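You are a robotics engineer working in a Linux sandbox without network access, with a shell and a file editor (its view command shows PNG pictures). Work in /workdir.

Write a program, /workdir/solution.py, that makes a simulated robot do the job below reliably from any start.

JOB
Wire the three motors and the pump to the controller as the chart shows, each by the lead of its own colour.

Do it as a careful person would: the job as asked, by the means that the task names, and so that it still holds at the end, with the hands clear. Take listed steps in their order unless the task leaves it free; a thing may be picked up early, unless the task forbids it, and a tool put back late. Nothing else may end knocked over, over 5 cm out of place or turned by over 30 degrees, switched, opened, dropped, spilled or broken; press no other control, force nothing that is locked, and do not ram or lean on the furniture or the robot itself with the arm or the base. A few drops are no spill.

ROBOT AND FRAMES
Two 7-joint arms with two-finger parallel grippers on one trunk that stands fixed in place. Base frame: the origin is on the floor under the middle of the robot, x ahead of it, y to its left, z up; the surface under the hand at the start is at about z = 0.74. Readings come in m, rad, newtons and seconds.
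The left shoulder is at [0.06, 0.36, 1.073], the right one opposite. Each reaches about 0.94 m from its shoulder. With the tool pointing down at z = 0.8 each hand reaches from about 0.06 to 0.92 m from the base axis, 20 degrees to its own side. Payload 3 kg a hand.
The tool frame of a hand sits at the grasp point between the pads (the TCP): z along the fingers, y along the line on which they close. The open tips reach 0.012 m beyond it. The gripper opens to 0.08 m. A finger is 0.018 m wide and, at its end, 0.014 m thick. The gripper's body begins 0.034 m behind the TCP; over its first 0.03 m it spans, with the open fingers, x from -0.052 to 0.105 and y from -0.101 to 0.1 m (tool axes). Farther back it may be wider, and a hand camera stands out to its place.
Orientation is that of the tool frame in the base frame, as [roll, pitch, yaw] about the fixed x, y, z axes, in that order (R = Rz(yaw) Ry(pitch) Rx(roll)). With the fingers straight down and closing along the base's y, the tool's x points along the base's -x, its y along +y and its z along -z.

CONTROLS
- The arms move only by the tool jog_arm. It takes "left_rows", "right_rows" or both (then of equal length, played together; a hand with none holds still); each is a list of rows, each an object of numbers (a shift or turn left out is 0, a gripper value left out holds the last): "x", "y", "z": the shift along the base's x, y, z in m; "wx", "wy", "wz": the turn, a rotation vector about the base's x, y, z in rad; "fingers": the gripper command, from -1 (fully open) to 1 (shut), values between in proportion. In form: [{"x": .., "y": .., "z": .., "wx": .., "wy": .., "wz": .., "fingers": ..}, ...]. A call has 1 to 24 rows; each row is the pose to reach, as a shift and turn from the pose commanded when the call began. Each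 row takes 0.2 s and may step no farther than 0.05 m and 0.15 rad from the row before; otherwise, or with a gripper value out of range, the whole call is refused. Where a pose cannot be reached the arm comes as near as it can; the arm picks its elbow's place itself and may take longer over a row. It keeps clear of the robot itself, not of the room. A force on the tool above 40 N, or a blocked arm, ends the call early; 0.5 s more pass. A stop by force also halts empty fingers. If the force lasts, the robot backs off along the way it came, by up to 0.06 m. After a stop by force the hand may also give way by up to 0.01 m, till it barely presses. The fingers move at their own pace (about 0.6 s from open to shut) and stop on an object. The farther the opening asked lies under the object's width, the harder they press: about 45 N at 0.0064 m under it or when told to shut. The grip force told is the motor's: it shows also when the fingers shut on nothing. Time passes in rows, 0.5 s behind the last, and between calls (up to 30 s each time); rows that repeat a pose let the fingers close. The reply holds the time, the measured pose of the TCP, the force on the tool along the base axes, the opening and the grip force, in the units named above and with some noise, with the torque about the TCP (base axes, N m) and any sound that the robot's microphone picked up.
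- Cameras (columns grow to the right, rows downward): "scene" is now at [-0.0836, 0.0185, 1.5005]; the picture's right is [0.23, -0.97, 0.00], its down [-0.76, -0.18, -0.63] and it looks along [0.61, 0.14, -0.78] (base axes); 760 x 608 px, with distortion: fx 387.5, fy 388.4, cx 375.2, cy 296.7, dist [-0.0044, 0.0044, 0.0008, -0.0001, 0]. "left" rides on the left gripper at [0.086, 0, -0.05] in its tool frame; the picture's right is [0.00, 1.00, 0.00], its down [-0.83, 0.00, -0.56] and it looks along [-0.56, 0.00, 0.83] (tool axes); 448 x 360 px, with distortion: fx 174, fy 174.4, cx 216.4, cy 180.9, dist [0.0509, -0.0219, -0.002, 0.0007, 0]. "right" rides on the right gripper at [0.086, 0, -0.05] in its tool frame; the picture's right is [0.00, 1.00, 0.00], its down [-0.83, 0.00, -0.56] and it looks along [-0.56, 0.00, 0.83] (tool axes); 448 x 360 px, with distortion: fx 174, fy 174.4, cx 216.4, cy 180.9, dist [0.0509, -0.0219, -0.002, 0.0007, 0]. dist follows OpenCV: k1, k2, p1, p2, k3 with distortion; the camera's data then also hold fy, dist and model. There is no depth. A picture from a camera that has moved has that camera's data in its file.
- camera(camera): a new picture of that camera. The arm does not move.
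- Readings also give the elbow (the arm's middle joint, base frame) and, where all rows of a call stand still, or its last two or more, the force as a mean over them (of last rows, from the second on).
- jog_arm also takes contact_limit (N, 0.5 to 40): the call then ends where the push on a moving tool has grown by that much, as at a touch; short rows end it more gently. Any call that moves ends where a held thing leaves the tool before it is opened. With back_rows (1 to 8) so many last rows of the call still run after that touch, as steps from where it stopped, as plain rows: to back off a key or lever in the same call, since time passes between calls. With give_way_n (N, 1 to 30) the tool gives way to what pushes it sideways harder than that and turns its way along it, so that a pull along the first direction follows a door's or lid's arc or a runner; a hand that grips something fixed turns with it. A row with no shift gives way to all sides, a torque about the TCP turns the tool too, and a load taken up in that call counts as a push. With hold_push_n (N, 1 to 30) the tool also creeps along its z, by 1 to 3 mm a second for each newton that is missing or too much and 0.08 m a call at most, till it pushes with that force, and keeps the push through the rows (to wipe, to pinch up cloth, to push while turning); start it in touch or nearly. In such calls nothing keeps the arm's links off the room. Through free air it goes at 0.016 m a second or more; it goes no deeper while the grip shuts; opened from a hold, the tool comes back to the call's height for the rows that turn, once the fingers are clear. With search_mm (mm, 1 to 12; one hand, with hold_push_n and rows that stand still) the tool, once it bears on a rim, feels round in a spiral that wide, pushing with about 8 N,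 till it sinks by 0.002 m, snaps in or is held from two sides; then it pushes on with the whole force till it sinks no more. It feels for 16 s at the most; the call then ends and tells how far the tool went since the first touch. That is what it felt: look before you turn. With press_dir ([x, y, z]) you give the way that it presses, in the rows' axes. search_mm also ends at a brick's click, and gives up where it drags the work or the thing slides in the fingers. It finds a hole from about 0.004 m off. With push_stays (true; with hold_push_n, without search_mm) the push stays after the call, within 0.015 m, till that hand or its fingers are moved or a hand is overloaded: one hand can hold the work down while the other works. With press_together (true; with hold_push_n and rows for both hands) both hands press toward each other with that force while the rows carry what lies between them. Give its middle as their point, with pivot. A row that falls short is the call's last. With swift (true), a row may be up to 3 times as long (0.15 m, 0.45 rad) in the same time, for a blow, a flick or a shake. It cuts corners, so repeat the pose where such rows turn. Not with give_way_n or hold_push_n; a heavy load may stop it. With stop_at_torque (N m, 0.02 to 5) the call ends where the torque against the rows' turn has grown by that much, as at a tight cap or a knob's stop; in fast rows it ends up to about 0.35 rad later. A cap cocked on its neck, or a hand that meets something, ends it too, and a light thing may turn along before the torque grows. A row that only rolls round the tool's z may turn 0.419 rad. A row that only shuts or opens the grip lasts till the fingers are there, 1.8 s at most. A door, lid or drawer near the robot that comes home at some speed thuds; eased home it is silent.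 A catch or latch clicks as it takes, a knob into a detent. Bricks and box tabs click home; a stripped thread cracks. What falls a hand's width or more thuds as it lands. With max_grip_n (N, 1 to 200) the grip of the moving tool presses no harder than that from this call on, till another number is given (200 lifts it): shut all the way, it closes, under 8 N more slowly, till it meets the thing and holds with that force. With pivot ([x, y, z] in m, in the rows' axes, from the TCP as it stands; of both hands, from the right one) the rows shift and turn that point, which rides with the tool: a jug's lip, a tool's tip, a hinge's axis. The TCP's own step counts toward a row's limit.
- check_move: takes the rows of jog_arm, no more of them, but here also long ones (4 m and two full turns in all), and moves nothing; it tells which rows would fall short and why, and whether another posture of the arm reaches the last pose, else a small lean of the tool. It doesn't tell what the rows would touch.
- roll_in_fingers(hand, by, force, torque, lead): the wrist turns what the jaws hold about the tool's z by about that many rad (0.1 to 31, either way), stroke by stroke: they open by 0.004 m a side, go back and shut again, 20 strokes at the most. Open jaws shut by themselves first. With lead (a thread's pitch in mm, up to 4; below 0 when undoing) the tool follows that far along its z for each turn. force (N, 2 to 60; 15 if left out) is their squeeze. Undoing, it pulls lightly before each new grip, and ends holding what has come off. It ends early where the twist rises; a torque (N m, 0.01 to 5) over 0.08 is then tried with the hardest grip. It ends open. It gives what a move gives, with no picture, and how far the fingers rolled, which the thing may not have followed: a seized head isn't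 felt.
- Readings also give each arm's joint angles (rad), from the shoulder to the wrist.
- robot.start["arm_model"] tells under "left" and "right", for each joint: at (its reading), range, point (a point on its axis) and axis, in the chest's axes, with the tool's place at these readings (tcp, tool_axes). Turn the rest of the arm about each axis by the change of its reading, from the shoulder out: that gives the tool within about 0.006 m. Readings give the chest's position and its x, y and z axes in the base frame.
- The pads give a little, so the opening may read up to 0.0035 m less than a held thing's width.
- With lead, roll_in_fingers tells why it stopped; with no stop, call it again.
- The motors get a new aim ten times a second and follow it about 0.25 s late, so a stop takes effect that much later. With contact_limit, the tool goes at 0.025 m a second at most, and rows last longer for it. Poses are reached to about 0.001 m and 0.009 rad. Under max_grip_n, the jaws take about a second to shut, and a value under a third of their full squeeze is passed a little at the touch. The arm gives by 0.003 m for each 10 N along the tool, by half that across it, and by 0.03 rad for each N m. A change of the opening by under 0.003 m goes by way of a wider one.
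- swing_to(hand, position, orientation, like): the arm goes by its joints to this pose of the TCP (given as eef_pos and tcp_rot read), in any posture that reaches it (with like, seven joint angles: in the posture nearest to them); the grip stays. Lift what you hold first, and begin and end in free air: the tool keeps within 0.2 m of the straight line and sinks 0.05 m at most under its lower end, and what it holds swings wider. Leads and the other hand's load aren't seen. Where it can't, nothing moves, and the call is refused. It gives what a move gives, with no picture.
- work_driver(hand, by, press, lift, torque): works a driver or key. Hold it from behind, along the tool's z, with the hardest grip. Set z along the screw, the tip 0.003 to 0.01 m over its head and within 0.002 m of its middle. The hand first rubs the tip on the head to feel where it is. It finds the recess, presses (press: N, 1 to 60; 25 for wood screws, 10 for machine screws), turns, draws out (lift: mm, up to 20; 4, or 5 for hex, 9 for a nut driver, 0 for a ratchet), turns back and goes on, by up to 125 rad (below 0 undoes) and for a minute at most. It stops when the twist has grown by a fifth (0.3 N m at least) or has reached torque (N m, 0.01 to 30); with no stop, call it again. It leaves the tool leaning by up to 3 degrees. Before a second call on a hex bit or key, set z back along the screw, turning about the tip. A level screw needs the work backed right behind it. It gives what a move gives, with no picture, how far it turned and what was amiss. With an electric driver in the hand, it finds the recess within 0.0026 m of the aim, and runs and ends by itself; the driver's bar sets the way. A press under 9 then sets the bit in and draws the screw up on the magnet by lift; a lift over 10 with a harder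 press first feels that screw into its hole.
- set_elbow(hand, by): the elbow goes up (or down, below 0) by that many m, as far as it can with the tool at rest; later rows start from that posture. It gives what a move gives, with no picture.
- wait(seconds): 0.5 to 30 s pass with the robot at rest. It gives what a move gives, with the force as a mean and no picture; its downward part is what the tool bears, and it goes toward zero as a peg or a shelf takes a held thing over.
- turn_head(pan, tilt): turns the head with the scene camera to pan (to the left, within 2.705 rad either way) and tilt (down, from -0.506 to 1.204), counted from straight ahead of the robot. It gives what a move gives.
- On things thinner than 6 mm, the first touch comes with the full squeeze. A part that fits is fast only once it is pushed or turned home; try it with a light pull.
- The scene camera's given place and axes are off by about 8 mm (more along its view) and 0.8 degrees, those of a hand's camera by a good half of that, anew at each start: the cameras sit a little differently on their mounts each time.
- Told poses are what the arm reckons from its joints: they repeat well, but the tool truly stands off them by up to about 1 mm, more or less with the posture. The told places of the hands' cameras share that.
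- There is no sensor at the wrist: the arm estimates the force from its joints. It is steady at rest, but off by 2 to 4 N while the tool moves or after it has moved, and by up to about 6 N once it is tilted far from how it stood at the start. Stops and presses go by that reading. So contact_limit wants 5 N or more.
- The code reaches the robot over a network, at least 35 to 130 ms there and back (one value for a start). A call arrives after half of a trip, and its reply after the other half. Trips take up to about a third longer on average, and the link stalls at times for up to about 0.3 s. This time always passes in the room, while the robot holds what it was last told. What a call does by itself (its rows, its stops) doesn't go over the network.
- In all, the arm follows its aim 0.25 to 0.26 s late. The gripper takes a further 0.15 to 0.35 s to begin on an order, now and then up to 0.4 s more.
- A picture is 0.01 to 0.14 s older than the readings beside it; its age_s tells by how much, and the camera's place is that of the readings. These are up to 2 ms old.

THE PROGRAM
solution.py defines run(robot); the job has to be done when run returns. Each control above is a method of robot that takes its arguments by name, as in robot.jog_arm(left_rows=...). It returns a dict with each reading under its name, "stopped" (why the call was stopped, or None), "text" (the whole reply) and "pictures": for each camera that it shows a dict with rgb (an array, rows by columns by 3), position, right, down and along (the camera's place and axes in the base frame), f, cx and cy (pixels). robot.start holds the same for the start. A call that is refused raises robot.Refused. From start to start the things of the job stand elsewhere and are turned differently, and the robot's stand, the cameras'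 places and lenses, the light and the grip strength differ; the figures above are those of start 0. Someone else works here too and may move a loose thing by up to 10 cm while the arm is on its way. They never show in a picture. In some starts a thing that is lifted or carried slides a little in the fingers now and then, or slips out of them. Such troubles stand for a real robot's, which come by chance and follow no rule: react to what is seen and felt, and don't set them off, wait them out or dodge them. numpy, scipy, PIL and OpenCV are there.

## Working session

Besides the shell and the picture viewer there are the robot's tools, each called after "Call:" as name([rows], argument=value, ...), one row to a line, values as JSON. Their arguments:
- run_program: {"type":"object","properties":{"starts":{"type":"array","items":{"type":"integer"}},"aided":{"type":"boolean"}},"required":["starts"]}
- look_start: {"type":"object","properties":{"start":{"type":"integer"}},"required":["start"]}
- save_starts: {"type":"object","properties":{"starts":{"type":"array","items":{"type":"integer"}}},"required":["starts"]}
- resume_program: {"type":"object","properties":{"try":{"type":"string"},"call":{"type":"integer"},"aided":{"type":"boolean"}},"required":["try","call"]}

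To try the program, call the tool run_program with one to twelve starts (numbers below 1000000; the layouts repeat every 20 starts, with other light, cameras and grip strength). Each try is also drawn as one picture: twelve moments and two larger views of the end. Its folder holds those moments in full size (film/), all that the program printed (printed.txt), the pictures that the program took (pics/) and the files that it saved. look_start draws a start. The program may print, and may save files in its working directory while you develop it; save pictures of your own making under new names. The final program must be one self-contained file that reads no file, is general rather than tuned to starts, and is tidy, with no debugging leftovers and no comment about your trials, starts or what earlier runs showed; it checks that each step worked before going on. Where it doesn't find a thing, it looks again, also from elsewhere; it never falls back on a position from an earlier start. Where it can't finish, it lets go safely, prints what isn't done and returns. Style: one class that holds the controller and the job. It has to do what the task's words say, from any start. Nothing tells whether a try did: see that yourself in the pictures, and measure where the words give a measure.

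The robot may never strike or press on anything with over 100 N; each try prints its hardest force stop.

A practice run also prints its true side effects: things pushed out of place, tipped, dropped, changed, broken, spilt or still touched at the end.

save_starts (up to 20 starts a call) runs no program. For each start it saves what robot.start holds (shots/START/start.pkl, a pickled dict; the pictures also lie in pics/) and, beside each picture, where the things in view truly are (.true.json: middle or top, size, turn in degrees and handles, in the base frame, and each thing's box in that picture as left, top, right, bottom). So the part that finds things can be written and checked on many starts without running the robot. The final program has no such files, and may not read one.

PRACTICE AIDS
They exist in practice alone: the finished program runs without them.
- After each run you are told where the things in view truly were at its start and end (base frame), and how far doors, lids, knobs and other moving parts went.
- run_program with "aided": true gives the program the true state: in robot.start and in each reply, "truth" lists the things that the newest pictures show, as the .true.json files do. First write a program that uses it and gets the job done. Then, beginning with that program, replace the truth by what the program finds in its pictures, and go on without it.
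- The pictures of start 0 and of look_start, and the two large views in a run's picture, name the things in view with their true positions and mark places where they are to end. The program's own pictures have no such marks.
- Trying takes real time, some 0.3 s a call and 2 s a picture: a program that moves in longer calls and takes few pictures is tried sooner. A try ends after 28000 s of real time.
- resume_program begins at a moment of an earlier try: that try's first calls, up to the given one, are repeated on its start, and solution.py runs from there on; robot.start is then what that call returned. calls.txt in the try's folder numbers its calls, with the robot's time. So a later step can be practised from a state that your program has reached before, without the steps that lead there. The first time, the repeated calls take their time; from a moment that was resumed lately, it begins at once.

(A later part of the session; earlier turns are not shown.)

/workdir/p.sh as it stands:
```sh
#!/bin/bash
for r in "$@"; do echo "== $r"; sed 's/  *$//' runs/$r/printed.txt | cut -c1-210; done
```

```bash
cd /workdir; ./p.sh 012_start{0,6,7,12}
```

```text
== 012_start0
#35 stand [0.68  0.11  0.738] 0.23 L-R [-0.712  1.701  0.79 ]
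#37 S b(137,-128)100 b(94,-120)104 g(178,5)60 g(216,29)60 r(217,137)-116 r(245,155)-100 y(71,33)-56 y(35,59)-52
#43  grasp r t0 s0.00 ti0.00 al-1 fl2 op34 c0.0 e0 (178,3) 17.3
#51   push  [-2.2  0.8  0.8] fit 0.75 0.77 ch [-0.6  0.7  0. ] 0 true [1.1 0.1 1.9] 0
#55 S b(136,-130)102 b(93,-122)102 g(213,25)76 r(243,152)-102 r(216,133)-116 y(70,30)-56 y(35,56)-52
#61  grasp r t0 s0.00 ti0.00 al-1 fl2 op34 c0.1 e0 (214,24) 17.3
#66   SLID fit 0.73 0.64 ch [ 2.4  1.2 -0.7] -6 true [ 1.1 -0.3  2.4] 0
#66  lay (161,-38)
#72 S b(136,-130)102 b(93,-122)102 g(156,-38)58 r(243,151)-102 r(216,133)-116 y(70,30)-56 y(35,56)-56
#78  grasp r t0 s0.00 ti0.00 al-1 fl2 op34 c0.1 e0 (159,-38) 17.3
#85   push  [-1.9  0.8  0.2] fit 0.70 0.67 ch [-0.9  0.5  0. ] 0 true [ 1.3 -0.2  1.9] -1
#89 S b(136,-130)104 b(93,-122)102 r(243,152)-102 r(216,133)-116 y(70,30)-56 y(35,57)-56
#97  grasp l t180 s0.00 ti-0.30 al-4 fl2 op34 c0.8 e0 (137,-132) 17.3
#98  layout (180,-27)
#105   SLID fit 0.81 0.91 ch [-3.3  1.1 -1. ] 1 true [-1.4  0.1  1.5] -1
#105  lay (164,101)
#114 S b(153,-40)-36 b(163,104)0 r(217,137)-114 r(245,155)-100 y(71,33)-56 y(35,59)-54
#120  grasp l t0 s0.00 ti0.00 al-1 fl2 op34 c0.0 e0 (163,102) 17.3
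#121  layout (140,26)
#132   push  [ 3.  -0.5  0.7] fit 0.82 0.71 ch [ 3.2  0.3 -0.4] -5 true [ 0.2 -0.1  2.6] 4
#138 S b(133,6)-74 r(218,137)-114 r(245,155)-104 y(35,59)-54 y(71,33)-56
#145  grasp l t0 s0.00 ti0.00 al-1 fl2 op34 c0.0 e0 (133,6) 17.3
#151   push FAILED [ 0.5 -2.  -1.1] fit 0.77 0.80 ch [ 2.8 -0.9 -0.6] -1 true [ 0.8 -0.1  1.8] 0
#152  lay (201,-27)
#162 S b(194,-29)-44 r(212,112)-90 r(193,126)-94 y(70,33)-56 y(34,59)-54
#169  grasp l t0 s0.00 ti0.00 al-1 fl2 op34 c0.0 e0 (195,-29) 17.3
#176   push  [ 0.9 -0.9 -0.5] fit 0.75 0.80 ch [ 1.5 -0.2  0. ] 0 true [ 0.8 -0.2  1.7] 0
#180 S r(211,112)-90 r(192,126)-94 y(70,33)-56 y(34,59)-54
#184  pick FAILED y(70,29)-58
#189 S r(209,108)-94 r(191,122)-96 y(35,56)-52 y(70,30)-56
#194  pick FAILED y(70,29)-58
#197 S r(209,109)-94 r(190,123)-96 y(35,57)-52 y(70,30)-56
#202  pick FAILED y(70,29)-58
#207 S r(209,109)-94 r(191,122)-94 y(70,30)-56 y(35,56)-52
#211  pick FAILED y(70,29)-58
#216 S r(209,109)-94 r(190,123)-96 y(70,30)-56 y(35,56)-52
#220  pick FAILED y(70,29)-58
#223 S r(209,109)-94 r(190,123)-96 y(70,30)-56 y(35,56)-52
#228  pick FAILED y(70,29)-58
#231 S r(209,109)-94 r(190,123)-96 y(70,30)-56 y(35,57)-52
#236  pick FAILED y(70,29)-58
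#241 S r(209,108)-90 r(190,123)-96 y(70,30)-56 y(35,56)-52
#250  grasp l t0 s-0.30 ti0.45 al-9 fl5 op34 c7.2 e0 (191,133) 17.1
#252    ~ None ['heard: pop, pop'] (86,326,83)
#255   SLID fit 0.47 0.50 ch [-3.9 -1.4  4.2] -17 true [ 6.  -0.5  2.8] 1
#255  lay (149,246)
#262    ~ None ['left hand out of reach, approached as far as the arm can: row 5 (row 5: joint 1, 6 at its end (1 is at the shoulder); short by 0.024 m and 0.07 rad)'] (136,163,131)
#264    ~ None ['left hand out of reach, approached as far as the arm can: row 1 (row 1: joint 1, 6 at its end (1 is at the shoulder); short by 0.008 m and 0.017 rad)'] (137,161,131)
#265 S r(215,145)-70 r(129,248)-18 y(89,87)-58 y(51,104)-54
#268    ~ None ['left hand out of reach, approached as far as the arm can: row 13 (row 13: joint 5, 6 at its end (1 is at the shoulder); short by 0.007 m and 0.017 rad'] (116,291,80)
#272    ~ None ['left hand out of reach, approached as far as the arm can: row 3 (row 3: joint 1, 6 at its end (1 is at the shoulder); short by 0.004 m and 0.017 rad)'] (117,268,33)
#273    ~ the force on the tool changed by as much as w [] (117,268,18)
#275    ~ None ['left hand out of reach, approached as far as the arm can: row 4 (row 4: joint 1, 6 at its end (1 is at the shoulder); short by 0.011 m and 0.017 rad)'] (119,269,46)
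#277    ~ None ['left hand out of reach, approached as far as the arm can: row 2 (row 2: joint 1, 6 at its end (1 is at the shoulder); short by 0.007 m and 0.017 rad)'] (119,268,52)
#277  grasp l t0 s0.00 ti0.00 al-1 fl5 op34 c1.1 e20 (130,244) FAILED -1.0
#277  pick FAILED r(129,244)-14
#278    ~ None ['left hand out of reach, approached as far as the arm can: row 1 (row 1: joint 1, 6 at its end (1 is at the shoulder); short by 0.013 m and 0.017 rad)'] (121,268,63)
#280    ~ None ['left hand out of reach, approached as far as the arm can: row 2 (row 2: joint 1, 6 at its end (1 is at the shoulder); short by 0.011 m and 0.017 rad)'] (122,260,65)
#281    ~ None ['left hand out of reach, approached as far as the arm can: row 2 (row 2: joint 1, 6 at its end (1 is at the shoulder); short by 0.011 m and 0.017 rad)'] (123,252,68)
#283    ~ None ['left hand out of reach, approached as far as the arm can: row 5 (row 5: joint 3, 5, 6 at its end (1 is at the shoulder); short by 0.035 m and 0.017 ra'] (125,353,67)
#285    ~ None ['left hand out of reach, approached as far as the arm can: row 1 (row 1: joint 3, 5, 6 at its end (1 is at the shoulder); short by 0.005 m and 0.017 ra'] (126,348,68)
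#287    ~ None ['left hand out of reach, approached as far as the arm can: row 6 (row 6: joint 1, 6 at its end (1 is at the shoulder); short by 0.039 m and 0.017 rad)'] (127,198,68)
#289    ~ None ['left hand out of reach, approached as far as the arm can: row 2 (row 2: joint 1, 6 at its end (1 is at the shoulder); short by 0.011 m and 0.017 rad)'] (129,189,70)
#290    ~ None ['left hand out of reach, approached as far as the arm can: row 2 (row 2: joint 1, 6 at its end (1 is at the shoulder); short by 0.011 m and 0.017 rad)'] (130,181,72)
#291 S r(216,145)-72 r(131,231)-36 y(89,86)-58 y(48,100)-48/0.90
#292    ~ None ['left hand out of reach, approached as far as the arm can: row 8 (row 8: joint 6, 7 at its end (1 is at the shoulder); short by 0.011 m and 0.017 rad)'] (131,441,22)
#294    ~ None ['left hand out of reach, approached as far as the arm can: row 12 (row 12: joint 6, 7 at its end (1 is at the shoulder); short by 0.01 m and 0.017 rad)'] (124,337,55)
#296  not seen
#296  pick FAILED r(131,231)-36
#297    ~ None ['left hand out of reach, approached as far as the arm can: row 1 (row 1: joint 6, 7 at its end (1 is at the shoulder); short by 0.011 m and 0.017 rad)'] (123,318,60)
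#299    ~ None ['left hand out of reach, approached as far as the arm can: row 1 (row 1: joint 6, 7 at its end (1 is at the shoulder); short by 0.004 m and 0.017 rad)'] (124,312,61)
#300    ~ None ['left hand out of reach, approached as far as the arm can: row 3 (row 3: joint 5, 6, 7 at its end (1 is at the shoulder); short by 0.012 m and 0.052 ra'] (123,296,70)
#302    ~ None ['left hand out of reach, approached as far as the arm can: row 3 (row 3: joint 6, 7 at its end (1 is at the shoulder); short by 0.035 m and 0.017 rad)'] (126,329,68)
#304    ~ None ['left hand out of reach, approached as far as the arm can: row 1 (row 1: joint 6, 7 at its end (1 is at the shoulder); short by 0.006 m and 0.035 rad)'] (126,326,69)
#306    ~ None ['left hand out of reach, approached as far as the arm can: row 6 (row 6: joint 1, 6 at its end (1 is at the shoulder); short by 0.02 m and 0.017 rad)'] (128,157,68)
#308    ~ None ['left hand out of reach, approached as far as the arm can: row 1 (row 1: joint 1, 6 at its end (1 is at the shoulder); short by 0.006 m and 0.017 rad)'] (128,153,70)
#309    ~ None ['left hand out of reach, approached as far as the arm can: row 1 (row 1: joint 1, 6 at its end (1 is at the shoulder); short by 0.006 m and 0.017 rad)'] (129,149,71)
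#310 S r(216,145)-72 r(132,231)-34 y(88,85)-60/1.16 y(49,101)-44/0.92
#311    ~ None ['left hand out of reach, approached as far as the arm can: row 8 (row 8: joint 6, 7 at its end (1 is at the shoulder); short by 0.041 m and 0.07 rad)'] (132,380,25)
#313    ~ None ['left hand out of reach, approached as far as the arm can: row 1 (row 1: joint 6, 7 at its end (1 is at the shoulder); short by 0.008 m and 0.07 rad)'] (133,379,26)
#315    ~ None ['left hand out of reach, approached as far as the arm can: row 5 (row 5: joint 6, 7 at its end (1 is at the shoulder); short by 0.002 m and 0.087 rad)'] (144,376,25)
#317    ~ None ['left hand out of reach, approached as far as the arm can: row 1 (row 1: joint 6, 7 at its end (1 is at the shoulder); short by 0.005 m and 0.035 rad)'] (145,372,24)
#318    ~ the force on the tool changed by as much as w [] (145,371,15)
#320    ~ None ['left hand out of reach, approached as far as the arm can: row 2 (row 2: joint 6, 7 at its end (1 is at the shoulder); short by 0.011 m and 0.017 rad)'] (146,370,24)
#322    ~ None ['left hand out of reach, approached as far as the arm can: row 2 (row 2: joint 6, 7 at its end (1 is at the shoulder); short by 0.009 m and 0.017 rad)'] (148,370,31)
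#322  grasp l t180 s0.00 ti-0.30 al-4 fl2 op34 c0.8 e0 (128,215) FAILED -1.0
#322  pick FAILED r(132,216)170
#323    ~ None ['left hand out of reach, approached as far as the arm can: row 1 (row 1: joint 6, 7 at its end (1 is at the shoulder); short by 0.01 m and 0.017 rad)'] (148,369,46)
#325    ~ None ['left hand out of reach, approached as far as the arm can: row 1 (row 1: joint 6, 7 at its end (1 is at the shoulder); short by 0.005 m and 0.017 rad)'] (150,363,47)
#326    ~ None ['left hand out of reach, approached as far as the arm can: row 5 (row 5: joint 3, 5, 6, 7 at its end (1 is at the shoulder); short by 0.01 m and 0.017 '] (147,327,60)
#328    ~ None ['left hand out of reach, approached as far as the arm can: row 3 (row 3: joint 6, 7 at its end (1 is at the shoulder); short by 0.035 m and 0.017 rad)'] (149,360,59)
#330    ~ None ['left hand out of reach, approached as far as the arm can: row 1 (row 1: joint 6, 7 at its end (1 is at the shoulder); short by 0.008 m and 0.035 rad)'] (149,357,59)
#333    ~ None ['left hand out of reach, approached as far as the arm can: row 5 (row 5: joint 1, 6 at its end (1 is at the shoulder); short by 0.01 m and 0.017 rad)'] (149,209,63)
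#335    ~ None ['left hand out of reach, approached as far as the arm can: row 2 (row 2: joint 1, 6 at its end (1 is at the shoulder); short by 0.011 m and 0.017 rad)'] (150,200,65)
#336    ~ None ['left hand out of reach, approached as far as the arm can: row 2 (row 2: joint 1, 6 at its end (1 is at the shoulder); short by 0.011 m and 0.017 rad)'] (150,190,67)
#337 S r(216,144)-70 r(131,230)-32/1.20 y(59,103)-176/1.03 y(89,85)-54/0.94
#338    ~ None ['left hand out of reach, approached as far as the arm can: row 7 (row 7: joint 6, 7 at its end (1 is at the shoulder); short by 0.009 m and 0.017 rad)'] (152,414,24)
#340    ~ None ['left hand out of reach, approached as far as the arm can: row 1 (row 1: joint 6, 7 at its end (1 is at the shoulder); short by 0.008 m and 0.052 rad)'] (152,412,24)
#344    ~ None ['left hand out of reach, approached as far as the arm can: row 11 (row 11: joint 3, 6 at its end (1 is at the shoulder); short by 0.01 m and 0.017 rad)'] (136,347,57)
#345  not seen
#345  pick FAILED r(126,226)58/0.97
#346    ~ None ['left hand out of reach, approached as far as the arm can: row 2 (row 2: joint 3, 6 at its end (1 is at the shoulder); short by 0.031 m and 0.105 rad)'] (139,346,67)
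#348    ~ None ['left hand out of reach, approached as far as the arm can: row 1 (row 1: joint 3, 6 at its end (1 is at the shoulder); short by 0.006 m and 0.017 rad)'] (139,342,68)
#349    ~ None ['left hand out of reach, approached as far as the arm can: row 2 (row 2: joint 3, 6 at its end (1 is at the shoulder); short by 0.009 m and 0.017 rad)'] (139,332,71)
#351    ~ None ['left hand out of reach, approached as far as the arm can: row 3 (row 3: joint 3, 6 at its end (1 is at the shoulder); short by 0.024 m and 0.0 rad)'] (141,377,71)
#353    ~ None ['left hand out of reach, approached as far as the arm can: row 1 (row 1: joint 3, 6 at its end (1 is at the shoulder); short by 0.007 m and 0.017 rad)'] (142,374,72)
#354    ~ None ['left hand out of reach, approached as far as the arm can: row 2 (row 2: joint 3, 6 at its end (1 is at the shoulder); short by 0.01 m and 0.035 rad)'] (141,365,76)
#356    ~ None ['left hand out of reach, approached as far as the arm can: row 4 (row 4: joint 1, 6 at its end (1 is at the shoulder); short by 0.01 m and 0.017 rad)'] (143,261,75)
#358    ~ None ['left hand out of reach, approached as far as the arm can: row 1 (row 1: joint 1, 6 at its end (1 is at the shoulder); short by 0.008 m and 0.035 rad)'] (142,260,75)
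#359    ~ None ['left hand out of reach, approached as far as the arm can: row 2 (row 2: joint 1, 6 at its end (1 is at the shoulder); short by 0.011 m and 0.017 rad)'] (143,251,77)
#361 S r(132,231)-36 r(-5,309)88/1.00 y(50,103)-40/0.92 MISSING
#362    ~ None ['left hand out of reach, approached as far as the arm can: row 10 (row 10: joint 5, 6 at its end (1 is at the shoulder); short by 0.039 m and 0.07 rad)'] (145,551,21)
#364    ~ None ['left hand out of reach, approached as far as the arm can: row 20 (row 20: joint 5, 6 at its end (1 is at the shoulder); short by 0.01 m and 0.035 rad)'] (129,368,61)
#365    ~ None ['left hand out of reach, approached as far as the arm can: row 3 (row 3: joint 5, 6 at its end (1 is at the shoulder); short by 0.01 m and 0.035 rad)'] (129,349,64)
#367    ~ the force on the tool passed its limit at 40  [] (149,358,15)
#368    ~ None ['left hand out of reach, approached as far as the arm can: row 4 (row 4: joint 1, 6 at its end (1 is at the shoulder); short by 0.034 m and 0.087 rad)'] (138,259,14)
#370    ~ None ['left hand out of reach, approached as far as the arm can: row 3 (row 3: joint 1, 6 at its end (1 is at the shoulder); short by 0.011 m and 0.017 rad)'] (140,258,33)
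#372    ~ None ['left hand out of reach, approached as far as the arm can: row 1 (row 1: joint 1, 6 at its end (1 is at the shoulder); short by 0.005 m and 0.017 rad)'] (141,256,34)
#372  grasp l t0 s0.00 ti0.00 al-1 fl2 op34 c0.0 e0 (133,225) FAILED -1.0
#372  pick FAILED r(132,224)-34/1.00
#373    ~ None ['left hand out of reach, approached as far as the arm can: row 1 (row 1: joint 1, 6 at its end (1 is at the shoulder); short by 0.01 m and 0.017 rad)'] (143,256,50)
#375    ~ None ['left hand out of reach, approached as far as the arm can: row 1 (row 1: joint 1, 6 at its end (1 is at the shoulder); short by 0.006 m and 0.017 rad)'] (143,252,52)
#376    ~ None ['left hand out of reach, approached as far as the arm can: row 2 (row 2: joint 1, 6 at its end (1 is at the shoulder); short by 0.011 m and 0.035 rad)'] (144,243,55)
#378    ~ None ['left hand out of reach, approached as far as the arm can: row 5 (row 5: joint 3, 5, 6, 7 at its end (1 is at the shoulder); short by 0.023 m and 0.017'] (146,356,54)
#380    ~ None ['left hand out of reach, approached as far as the arm can: row 1 (row 1: joint 3, 5, 6, 7 at its end (1 is at the shoulder); short by 0.007 m and 0.017'] (146,353,55)
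#383    ~ None ['left hand out of reach, approached as far as the arm can: row 5 (row 5: joint 1, 6 at its end (1 is at the shoulder); short by 0.02 m and 0.017 rad)'] (146,213,59)
< truncated lines 129-158 >
... None ['left hand out of reach, approached as far as the arm can: row 6 (row 6: joint 1, 6 at its end (1 is at the shoulder); short by 0.02 m and 0.017 rad)'] (129,177,115)
#428    ~ None ['left hand out of reach, approached as far as the arm can: row 1 (row 1: joint 1, 6 at its end (1 is at the shoulder); short by 0.006 m and 0.017 rad)'] (130,173,115)
#429    ~ None ['left hand out of reach, approached as far as the arm can: row 1 (row 1: joint 1, 6 at its end (1 is at the shoulder); short by 0.006 m and 0.017 rad)'] (131,169,115)
#430 S r(217,142)-62 r(140,208)-42 y(91,79)-54 y(46,96)-42/0.90
#433    ~ None ['left hand out of reach, approached as far as the arm can: row 16 (row 16: joint 1, 6 at its end (1 is at the shoulder); short by 0.01 m and 0.017 rad)'] (83,287,60)
#434    ~ None ['left hand out of reach, approached as far as the arm can: row 2 (row 2: joint 1, 6 at its end (1 is at the shoulder); short by 0.011 m and 0.017 rad)'] (84,279,61)
#435  not seen
#435  pick FAILED y(91,79)-54
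#436    ~ None ['left hand out of reach, approached as far as the arm can: row 3 (row 3: joint 1, 6 at its end (1 is at the shoulder); short by 0.022 m and 0.105 rad)'] (93,264,82)
#438    ~ None ['left hand out of reach, approached as far as the arm can: row 1 (row 1: joint 1, 6 at its end (1 is at the shoulder); short by 0.008 m and 0.035 rad)'] (95,262,82)
#439    ~ None ['left hand out of reach, approached as far as the arm can: row 2 (row 2: joint 1, 6 at its end (1 is at the shoulder); short by 0.011 m and 0.035 rad)'] (96,254,84)
#443    ~ None ['left hand out of reach, approached as far as the arm can: row 1 (row 1: joint 3, 5, 6 at its end (1 is at the shoulder); short by 0.009 m and 0.052 ra'] (98,424,85)
#444    ~ None ['left hand out of reach, approached as far as the arm can: row 2 (row 2: joint 3, 5, 6 at its end (1 is at the shoulder); short by 0.009 m and 0.035 ra'] (99,413,88)
#446    ~ None ['left hand out of reach, approached as far as the arm can: row 7 (row 7: joint 1, 6 at its end (1 is at the shoulder); short by 0.039 m and 0.017 rad)'] (100,224,87)
#448    ~ None ['left hand out of reach, approached as far as the arm can: row 1 (row 1: joint 1, 6 at its end (1 is at the shoulder); short by 0.009 m and 0.052 rad)'] (101,223,87)
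#449    ~ None ['left hand out of reach, approached as far as the arm can: row 2 (row 2: joint 1, 6 at its end (1 is at the shoulder); short by 0.011 m and 0.017 rad)'] (103,215,88)
#450 S r(140,209)-42 y(91,81)-58 y(46,97)-40/1.15 MISSING
#451    ~ the force on the tool passed its limit at 40  [] (70,450,23)
#452  not seen
#452  pick FAILED y(91,81)-58
Not done: a yellow socket has no plug in it.
Not done: a red socket has no plug in it.
Not done: a yellow socket has no plug in it.
Not done: a red socket has no plug in it.
#453    ~ None ['left hand out of reach, approached as far as the arm can: row 3 (row 3: joint 3, 6 at its end (1 is at the shoulder); short by 0.028 m and 0.017 rad)'] (70,448,78)
#455    ~ None ['left hand out of reach, approached as far as the arm can: row 14 (row 14: joint 3, 5, 6 at its end (1 is at the shoulder); short by 0.01 m and 0.035 r'] (171,457,155)
#456    ~ None ['left hand out of reach, approached as far as the arm can: row 2 (row 2: joint 5, 6 at its end (1 is at the shoulder); short by 0.01 m and 0.035 rad)'] (180,457,160)
#456 end

== 012_start6
#35 stand [0.781 0.011 0.739] 0.05 L-R [-1.307 -0.893  2.074]
#37 S b(100,-103)104 b(57,-93)104 g(189,-40)78 g(146,-50)76 r(232,15)-84 r(188,22)-82 y(89,165)-100 y(46,157)-100
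#43  grasp r t0 s0.00 ti0.00 al-1 fl2 op34 c0.0 e0 (147,-51) 17.6
#50   push  [-0.2 -2.2  0.4] fit 0.67 0.85 ch [ 0.3  0.2 -0. ] 0 true [-0.5 -0.5  0.8] -1
#59 S b(100,-101)104 b(58,-91)104 g(190,-42)72 r(232,17)-82 r(189,23)-80 y(91,166)-100 y(48,159)-100
#67  grasp r t0 s0.00 ti0.25 al-4 fl2 op34 c0.3 e0 (192,-47) 17.6
#75   push  [-0.7 -1.7  0.4] fit 0.69 0.63 ch [-0.   0.3  0.1] 0 true [-0.7  0.2  1.8] 0
#81 S b(101,-101)104 b(58,-91)104 r(233,16)-82 r(189,23)-82 y(47,158)-102/1.18 y(90,166)-102/1.18
#87  grasp l t0 s0.00 ti0.00 al-1 fl2 op34 c0.0 e0 (188,21) 17.6
#92   SLID fit 0.72 0.74 ch [-2.5  0.8 -0.3] -1 true [-2.7 -1.   0.4] -1
#92  lay (161,245)
#95    ~ the force on the tool changed by as much as w [] (161,245,14)
#101 S b(100,-103)104 b(57,-93)102 r(234,17)-70 r(161,243)6 y(89,165)-102 y(46,157)-100
#108  grasp l t0 s0.00 ti0.00 al-1 fl2 op34 c0.0 e0 (162,245) 17.6
#109  layout (180,18)
#121   push  [ 1.6  0.8 -0.7] fit 0.78 0.74 ch [0.8 0.3 0. ] 0 true [-0.9 -1.1  1.2] 0
#127 S b(100,-103)104 b(57,-93)102 r(194,-8)-78 y(46,157)-100 y(89,165)-102
#132  grasp l t0 s0.00 ti0.25 al-4 fl2 op34 c0.3 e0 (195,-6) 17.6
#139   push  [ 0.3  0.9 -0.2] fit 0.74 0.72 ch [-3.7  0.7  0.1] -1 true [-3.2 -1.2  0.1] -1
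#144 S b(57,-93)102 b(100,-103)104 y(89,165)-100 y(45,157)-102
#151  grasp l t90 s0.00 ti0.00 al0 fl11 op38 c2.0 e0 (89,165) 23.0
#151  lay (190,81)
#158 S b(100,-103)104 b(57,-93)104 y(189,81)-116 y(45,156)-106
#168  grasp r t180 s0.00 ti-0.30 al-4 fl2 op34 c1.0 e0 (188,86) 17.6
#169  layout (180,14)
#180   push  [ 0.4 -2.8  0.9] fit 0.84 0.94 ch [ 2.4 -1.  -1.2] 1 true [ 0.8  0.1 -0.1] 1
#188 S b(101,-101)104 b(58,-91)104 y(209,6)70
#195  grasp l t0 s0.00 ti0.00 al-1 fl2 op34 c0.2 e0 (210,5) 17.6
#203   push  [ 0.6  2.3 -0.8] fit 0.74 0.73 ch [-0.2  1.7 -0.1] -1 true [-0.8 -0.5  0. ] -1
#210 S b(100,-103)104 b(57,-93)104
#217  grasp r t-90 s0.00 ti0.00 al0 fl11 op38 c2.0 e0 (100,-101) 23.0
#217  lay (176,-65)
#221    ~ the force on the tool changed by as much as w [] (176,-65,24)
#226 S b(175,-64)120 b(58,-90)106
#235  grasp l t180 s0.00 ti-0.30 al-4 fl2 op34 c0.8 e0 (173,-71) 17.6
#236  layout (200,26)
#248   push  [-2.7  0.1 -1.5] fit 0.86 0.86 ch [-0.  -0.3 -0.7] 1 true [ 2.  -0.8  1.3] 2
#253 S b(210,-8)-94
#261  grasp l t0 s0.30 ti0.25 al-4 fl2 op34 c2.2 e-10 (211,-6) 17.6
#269   push  [ 3.   0.5 -0.9] fit 0.83 0.65 ch [1.6 0.7 0.2] -0 true [-1.  -0.7  1.6] -1
#274 end

== 012_start7
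#38 stand [0.679 0.06  0.74 ] -0.07 L-R [ 2.039  0.117 -0.367]
#40 S b(114,-54)56 b(77,-79)54 g(168,-157)72 g(210,-142)72 r(195,190)-116 r(156,175)-118 y(131,34)-74 y(89,47)-72
#48  grasp r t0 s0.00 ti0.00 al-1 fl2 op34 c0.0 e0 (133,35) 17.0
#49  layout (200,54)
#58   push  [ 0.3 -1.2  0.8] fit 0.84 0.73 ch [-1.4 -0.7  0. ] 0 true [-1.  -0.2 -0.6] -1
#62 S b(116,-54)54 b(80,-78)50 g(212,-142)72 g(170,-156)74 r(186,89)-130 r(222,169)-114 y(201,105)70
#69    ~ the force on the tool changed by as much as w [] (201,104,25)
#70  grasp r t90 s0.00 ti0.55 al0 fl10 op38 c2.5 e0 (201,104) 22.5
#70  lay (122,67)
#72    ~ the force on the tool changed by as much as w [] (122,67,26)
#77 S b(116,-54)54 b(80,-79)50 g(212,-142)72 g(170,-156)72/1.19 r(185,89)-134 r(222,169)-114 y(123,66)52
#86  grasp l t0 s0.00 ti0.00 al-1 fl2 op34 c0.0 e0 (122,66) 17.0
#89   SLID fit 0.83 0.78 ch [-1.2  0.9  0. ] 0 true [-1.7  0.1  0.2] 0
#89  lay (201,14)
#92    ~ the force on the tool changed by as much as w [] (201,14,14)
#96 S b(114,-54)56 b(77,-78)56 g(168,-157)74 g(202,-122)64 r(183,89)-130 r(218,169)-116 y(196,20)34
#101  grasp l t0 s0.00 ti0.00 al-1 fl2 op34 c0.0 e0 (197,20) 17.3
#104   SLID fit 0.69 0.68 ch [-1.2  0.7  0. ] 0 true [-2.3 -0.1  0.1] 0
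#104  lay (141,14)
#114 S b(114,-54)54 b(78,-78)54 g(201,-118)66 g(165,-140)70 r(183,89)-130 r(218,169)-118 y(138,18)10
#120  grasp l t0 s0.00 ti0.00 al-1 fl2 op34 c0.0 e0 (139,18) 17.3
#124   SLID fit 0.75 0.67 ch [-1.3  1.1  0. ] 0 true [-1.3  0.9 -0.4] 0
#124  lay (201,14)
#132 S b(114,-54)56 b(77,-78)56 g(165,-140)70 g(198,-113)66 r(183,89)-130 r(218,169)-116 y(197,17)38
#138  grasp l t0 s0.00 ti0.00 al-1 fl2 op34 c0.0 e0 (198,17) 17.0
#141   SLID fit 0.70 0.75 ch [-2.3  0.9  0. ] 0 true [-2.8  0.1 -0.6] -1
#141  lay (141,14)
#149 S b(114,-54)54 b(78,-78)54 g(199,-114)68 g(165,-141)70 r(183,89)-130 r(218,169)-118 y(139,17)10
#156  grasp l t0 s0.00 ti0.00 al-1 fl2 op34 c0.0 e0 (140,18) 17.0
#159   SLID fit 0.70 0.70 ch [-1.4  1.   0. ] 0 true [-1.2  0.2 -0.1] -1
#159  lay (201,14)
#165 S b(114,-54)54 b(77,-78)54 g(198,-113)68 g(165,-140)70 r(182,89)-134 r(218,169)-118 y(195,19)32
#171  grasp l t0 s0.00 ti0.00 al-1 fl2 op34 c0.0 e0 (183,90) 17.3
#180   push  [ 2.6 -0.6 -0.6] fit 0.64 0.72 ch [ 0.7 -0.8 -0.4] -2 true [-0.2  0.7  0.3] 0
#184 S b(114,-54)54 b(77,-78)56 g(199,-114)66 g(165,-140)70 r(189,203)-112 y(195,20)32
#191  grasp l t0 s0.00 ti0.00 al-1 fl2 op34 c0.0 e0 (191,204) 17.0
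#198   push  [ 0.1 -1.1 -0.1] fit 0.73 0.73 ch [ 0.4 -0.5 -0.7] -1 true [ 0.3  0.9 -0.2] -1
#204 S b(114,-54)54 b(78,-78)54 g(199,-113)68 g(165,-140)70 y(196,19)32
#212  grasp l t0 s0.00 ti0.00 al-1 fl2 op34 c0.0 e0 (115,-54) 17.0
#213  layout (180,-54)
#221   SLID fit 0.79 0.79 ch [-3.2  0.7  0.1] -1 true [-2.1  0.9 -0.5] 0
#221  lay (141,171)
#223    ~ the force on the tool changed by as much as w [] (142,171,14)
#230 S b(162,-73)-100 b(139,174)-6 g(198,-113)66 g(165,-140)70 y(195,22)52
#235  grasp l t0 s0.00 ti0.00 al-1 fl2 op34 c0.0 e0 (141,173) 17.3
#236  layout (140,6)
#248   push  [0.  0.9 2.2] fit 0.83 0.87 ch [-0.2  1.3  0. ] 0 true [-1.4  0.8  1.4] 9
#252 S b(144,-8)-68 g(198,-113)68 g(165,-140)70 y(195,22)52
#257  grasp l t0 s0.17 ti0.00 al-1 fl2 op34 c0.9 e0 (145,-8) 17.3
#267   push  [ 2.  -0.6 -0.6] fit 0.81 0.81 ch [ 3.1  0.6 -0.6] -1 true [1.6 0.1 0.2] -1
#271 S g(198,-113)68 g(165,-140)70 y(192,23)58
#279  grasp r t0 s0.00 ti0.00 al-1 fl2 op24 c0.8 e0 (167,-142) 17.3
#288   push  [0.2 0.9 0.5] fit 0.77 0.81 ch [-0.4  1.1  0.9] 1 true [ 1.7 -0.7  0.7] 0
#295 S g(193,-107)56 y(186,-17)66
#302  grasp r t0 s0.00 ti0.00 al-1 fl5 op34 c1.3 e20 (194,-108) 17.0
#309   push  [ 1.   1.3 -1.1] fit 0.78 0.85 ch [-0.9  0.9  0. ] 0 true [ 0.  -0.4  0.7] -2
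#315 S y(179,-25)64
#324  grasp l t0 s0.00 ti0.00 al-1 fl5 op34 c1.4 e0 (177,-24) 17.0
#329   SLID fit 0.55 0.80 ch [-2.7  0.5  0. ] 0 true [-3.  -0.1 -0.3] 0
#329  lay (161,34)
#333    ~ the force on the tool changed by as much as w [] (161,35,17)
#339 S y(162,35)0
#344  grasp l t0 s0.00 ti0.00 al-1 fl2 op34 c0.0 e0 (163,35) 17.0
#347   SLID fit 0.70 0.68 ch [-1.1  1.2  0. ] 0 true [-1.5  0.6 -0.4] 0
#347  lay (201,-26)
#351    ~ the force on the tool changed by as much as w [] (201,-26,16)
#355 S y(173,-23)-10
#360    ~ the force on the tool changed by as much as w [] (217,-11,18)
#364  grasp l t0 s0.00 ti0.00 al-1 fl5 op34 c1.1 e-60 (173,-22) FAILED -1.0
#364  pick FAILED y(172,-22)-14
#368 S y(168,-37)-24
#378  grasp l t0 s0.00 ti0.00 al-1 fl5 op34 c1.1 e-60 (168,-37) FAILED 0.0
#378  pick FAILED y(167,-37)-24
#386 S y(150,-78)-66
#395  grasp l t0 s0.00 ti0.00 al-1 fl5 op34 c1.3 e-30 (151,-79) 17.5
#397    ~ None ['heard: pop, pop'] (77,90,80)
#398  lay (141,14)
#410 S y(83,6)-90
#417  grasp l t90 s0.00 ti0.00 al0 fl11 op38 c2.5 e-60 (83,1) 23.5
#417  lay (230,81)
#418    ~ None ['heard: pop'] (230,81,37)
#432 S y(197,59)-136/1.07
#438  grasp l t0 s0.00 ti0.00 al-1 fl2 op34 c0.7 e0 (199,61) 17.3
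#449   push FAILED [ 6.4 -2.  -1.1] fit 0.66 0.68 ch [ 7.1 -1.3 -0.4] -0 true [-2.3  0.1  4.8] 10
#450  lay (141,-26)
#453    ~ the force on the tool changed by as much as w [] (141,-26,23)
#463 S y(137,-23)-74
#471  grasp l t180 s0.17 ti-0.30 al-4 fl5 op34 c3.7 e0 (143,-20) 17.5
#476   SLID fit 0.83 0.83 ch [-2.2  1.3  0. ] 0 true [3.3 0.3 5.6] 32
#476  lay (204,134)
#489 S y(126,161)44
#498  grasp l t0 s0.00 ti0.00 al-1 fl2 op28 c0.5 e0 (127,162) 17.3
#506   push FAILED [1.2 0.7 3. ] fit 0.62 0.60 ch [2.6 0.7 0. ] 0 true [-2.8  0.5  3. ] 16
#507  lay (161,-26)
#509    ~ the force on the tool changed by as much as w [] (160,-27,14)
#519 S y(152,-23)-62
#521  not seen
#521  pick FAILED y(152,-23)-62
Not done: a yellow socket has no plug in it.
#522 end

== 012_start12
#35 stand [0.58 0.01 0.74] -0.16 L-R [ 1.648  2.502 -0.528]
#37 S b(119,-72)60 b(80,-93)58 g(162,-11)90 g(118,-9)90 r(210,143)-60 r(171,165)-62 y(141,54)-84 y(97,58)-84
#43  grasp r t0 s0.00 ti0.00 al-1 fl2 op28 c0.5 e0 (120,-11) 17.1
#46   SLID fit 0.70 0.79 ch [-0.8  0.8  0.1] -2 true [ 0.9  0.4 -0.3] 0
#46  lay (141,-247)
#48    ~ the force on the tool changed by as much as w [] (141,-247,16)
#54 S b(80,-91)58 b(121,-75)60 g(165,-14)80 g(141,-249)0 r(212,142)-60 r(174,164)-58 y(143,52)-84 y(99,57)-84
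#61  grasp r t0 s-0.17 ti0.00 al-1 fl2 op34 c0.9 e0 (141,-248) 17.1
#62  layout (200,62)
#73   push  [-0.4  0.4  0.6] fit 0.71 0.77 ch [ 0.2 -0.9  0. ] 0 true [ 2.1  0.4 -0.9] -3
#79 S b(121,-75)58 b(80,-91)54 g(186,66)112 r(212,142)-60 r(174,164)-62 y(142,52)-84 y(99,56)-82
#86  grasp r t0 s0.00 ti0.00 al-1 fl2 op34 c0.0 e0 (186,66) 17.1
#89   SLID fit 0.72 0.81 ch [ 0.3  0.6 -1.6] -5 true [-1.5  0.7 -0.7] -4
#89  lay (181,-18)
#91    ~ the force on the tool changed by as much as w [] (181,-18,16)
#97 S b(80,-91)58 b(120,-75)58 g(184,-5)94 r(212,142)-60 r(174,164)-58 y(142,52)-84 y(99,56)-84
#105  grasp r t0 s0.00 ti0.00 al-1 fl2 op34 c0.0 e0 (183,-5) 17.1
#110   SLID fit 0.69 0.81 ch [-1.2  0.9 -0.7] -5 true [-0.7  0.5 -0.9] -5
#110  lay (201,62)
#112    ~ the force on the tool changed by as much as w [] (201,63,16)
#118 S b(121,-74)58 b(80,-91)58 g(201,62)64 r(212,142)-60 r(174,164)-58 y(143,52)-84 y(99,56)-84
#124  grasp r t0 s0.00 ti0.00 al-1 fl2 op34 c0.0 e0 (200,61) 17.1
#133   push  [-0.4  1.3  0.7] fit 0.78 0.84 ch [-1.8  0.7 -0.1] -1 true [ 0.   0.1 -0.8] 0
#139 S b(80,-91)58 b(120,-75)58 r(212,142)-60 r(174,164)-60 y(143,52)-84 y(99,57)-84
#148  grasp r t180 s0.00 ti-0.30 al-4 fl2 op34 c0.8 e0 (142,57) 17.1
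#149  layout (200,54)
#164   push  [-0.8  0.3 -0.6] fit 0.87 0.93 ch [-2.5 -0.6 -0.9] -3 true [-0.2  0.7 -1.2] -3
#172 S b(80,-91)58 b(120,-75)58 r(212,142)-60 r(174,164)-62 y(173,72)66
#179  grasp r t0 s0.00 ti0.00 al-1 fl2 op34 c0.0 e0 (173,72) 17.1
#186   push  [0.6 1.3 0.4] fit 0.78 0.79 ch [-1.7  0.2  0.4] -1 true [-1.1  0.5  0.2] 0
#194 S b(80,-91)58 b(121,-75)58 r(212,142)-60 r(174,164)-62
#204  grasp l t0 s0.00 ti0.00 al-1 fl2 op34 c0.0 e0 (172,166) 17.1
#210   push  [ 1.2  1.6 -0.4] fit 0.80 0.85 ch [-0.2  2.  -0.6] -1 true [-1.2  0.3 -0.3] 0
#215 S b(78,-89)58 b(118,-72)58/1.19 r(209,143)-60
#224  grasp l t0 s0.00 ti0.00 al-1 fl2 op34 c0.0 e0 (210,144) 17.5
#228   SLID fit 0.79 0.77 ch [ 1.1  2.  -1. ] -4 true [-0.9 -0.6 -0.2] -3
#228  lay (201,58)
#232    ~ the force on the tool changed by as much as w [] (201,59,16)
#239 S b(78,-89)58 b(119,-72)56/1.18 r(195,54)-68
#248  grasp l t0 s0.00 ti0.00 al-1 fl2 op34 c0.0 e0 (196,55) 17.1
#254   push  [ 0.   0.6 -0.1] fit 0.80 0.72 ch [ 1.4  2.  -0.1] 0 true [ 1.5  0.1 -0.3] -1
#260 S b(78,-88)56 b(119,-72)60/1.18
#267  grasp l t0 s0.00 ti0.00 al-1 fl5 op34 c1.2 e-20 (121,-73) 17.1
#268  layout (200,26)
#282   push  [-1.6 -0.7  1.2] fit 0.87 0.87 ch [-1.6  0.3 -0.2] 8 true [-1.3  0.2 -1.1] 8
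#288 S b(213,-10)-96
#295  grasp l t0 s0.00 ti0.00 al-1 fl5 op34 c1.3 e-30 (213,-11) 17.1
#303   push  [ 5.3 -0.2 -3.5] fit 0.86 0.90 ch [ 4.1  1.3 -0.2] -1 true [-0.7  0.6  2.6] -3
#307 end
```

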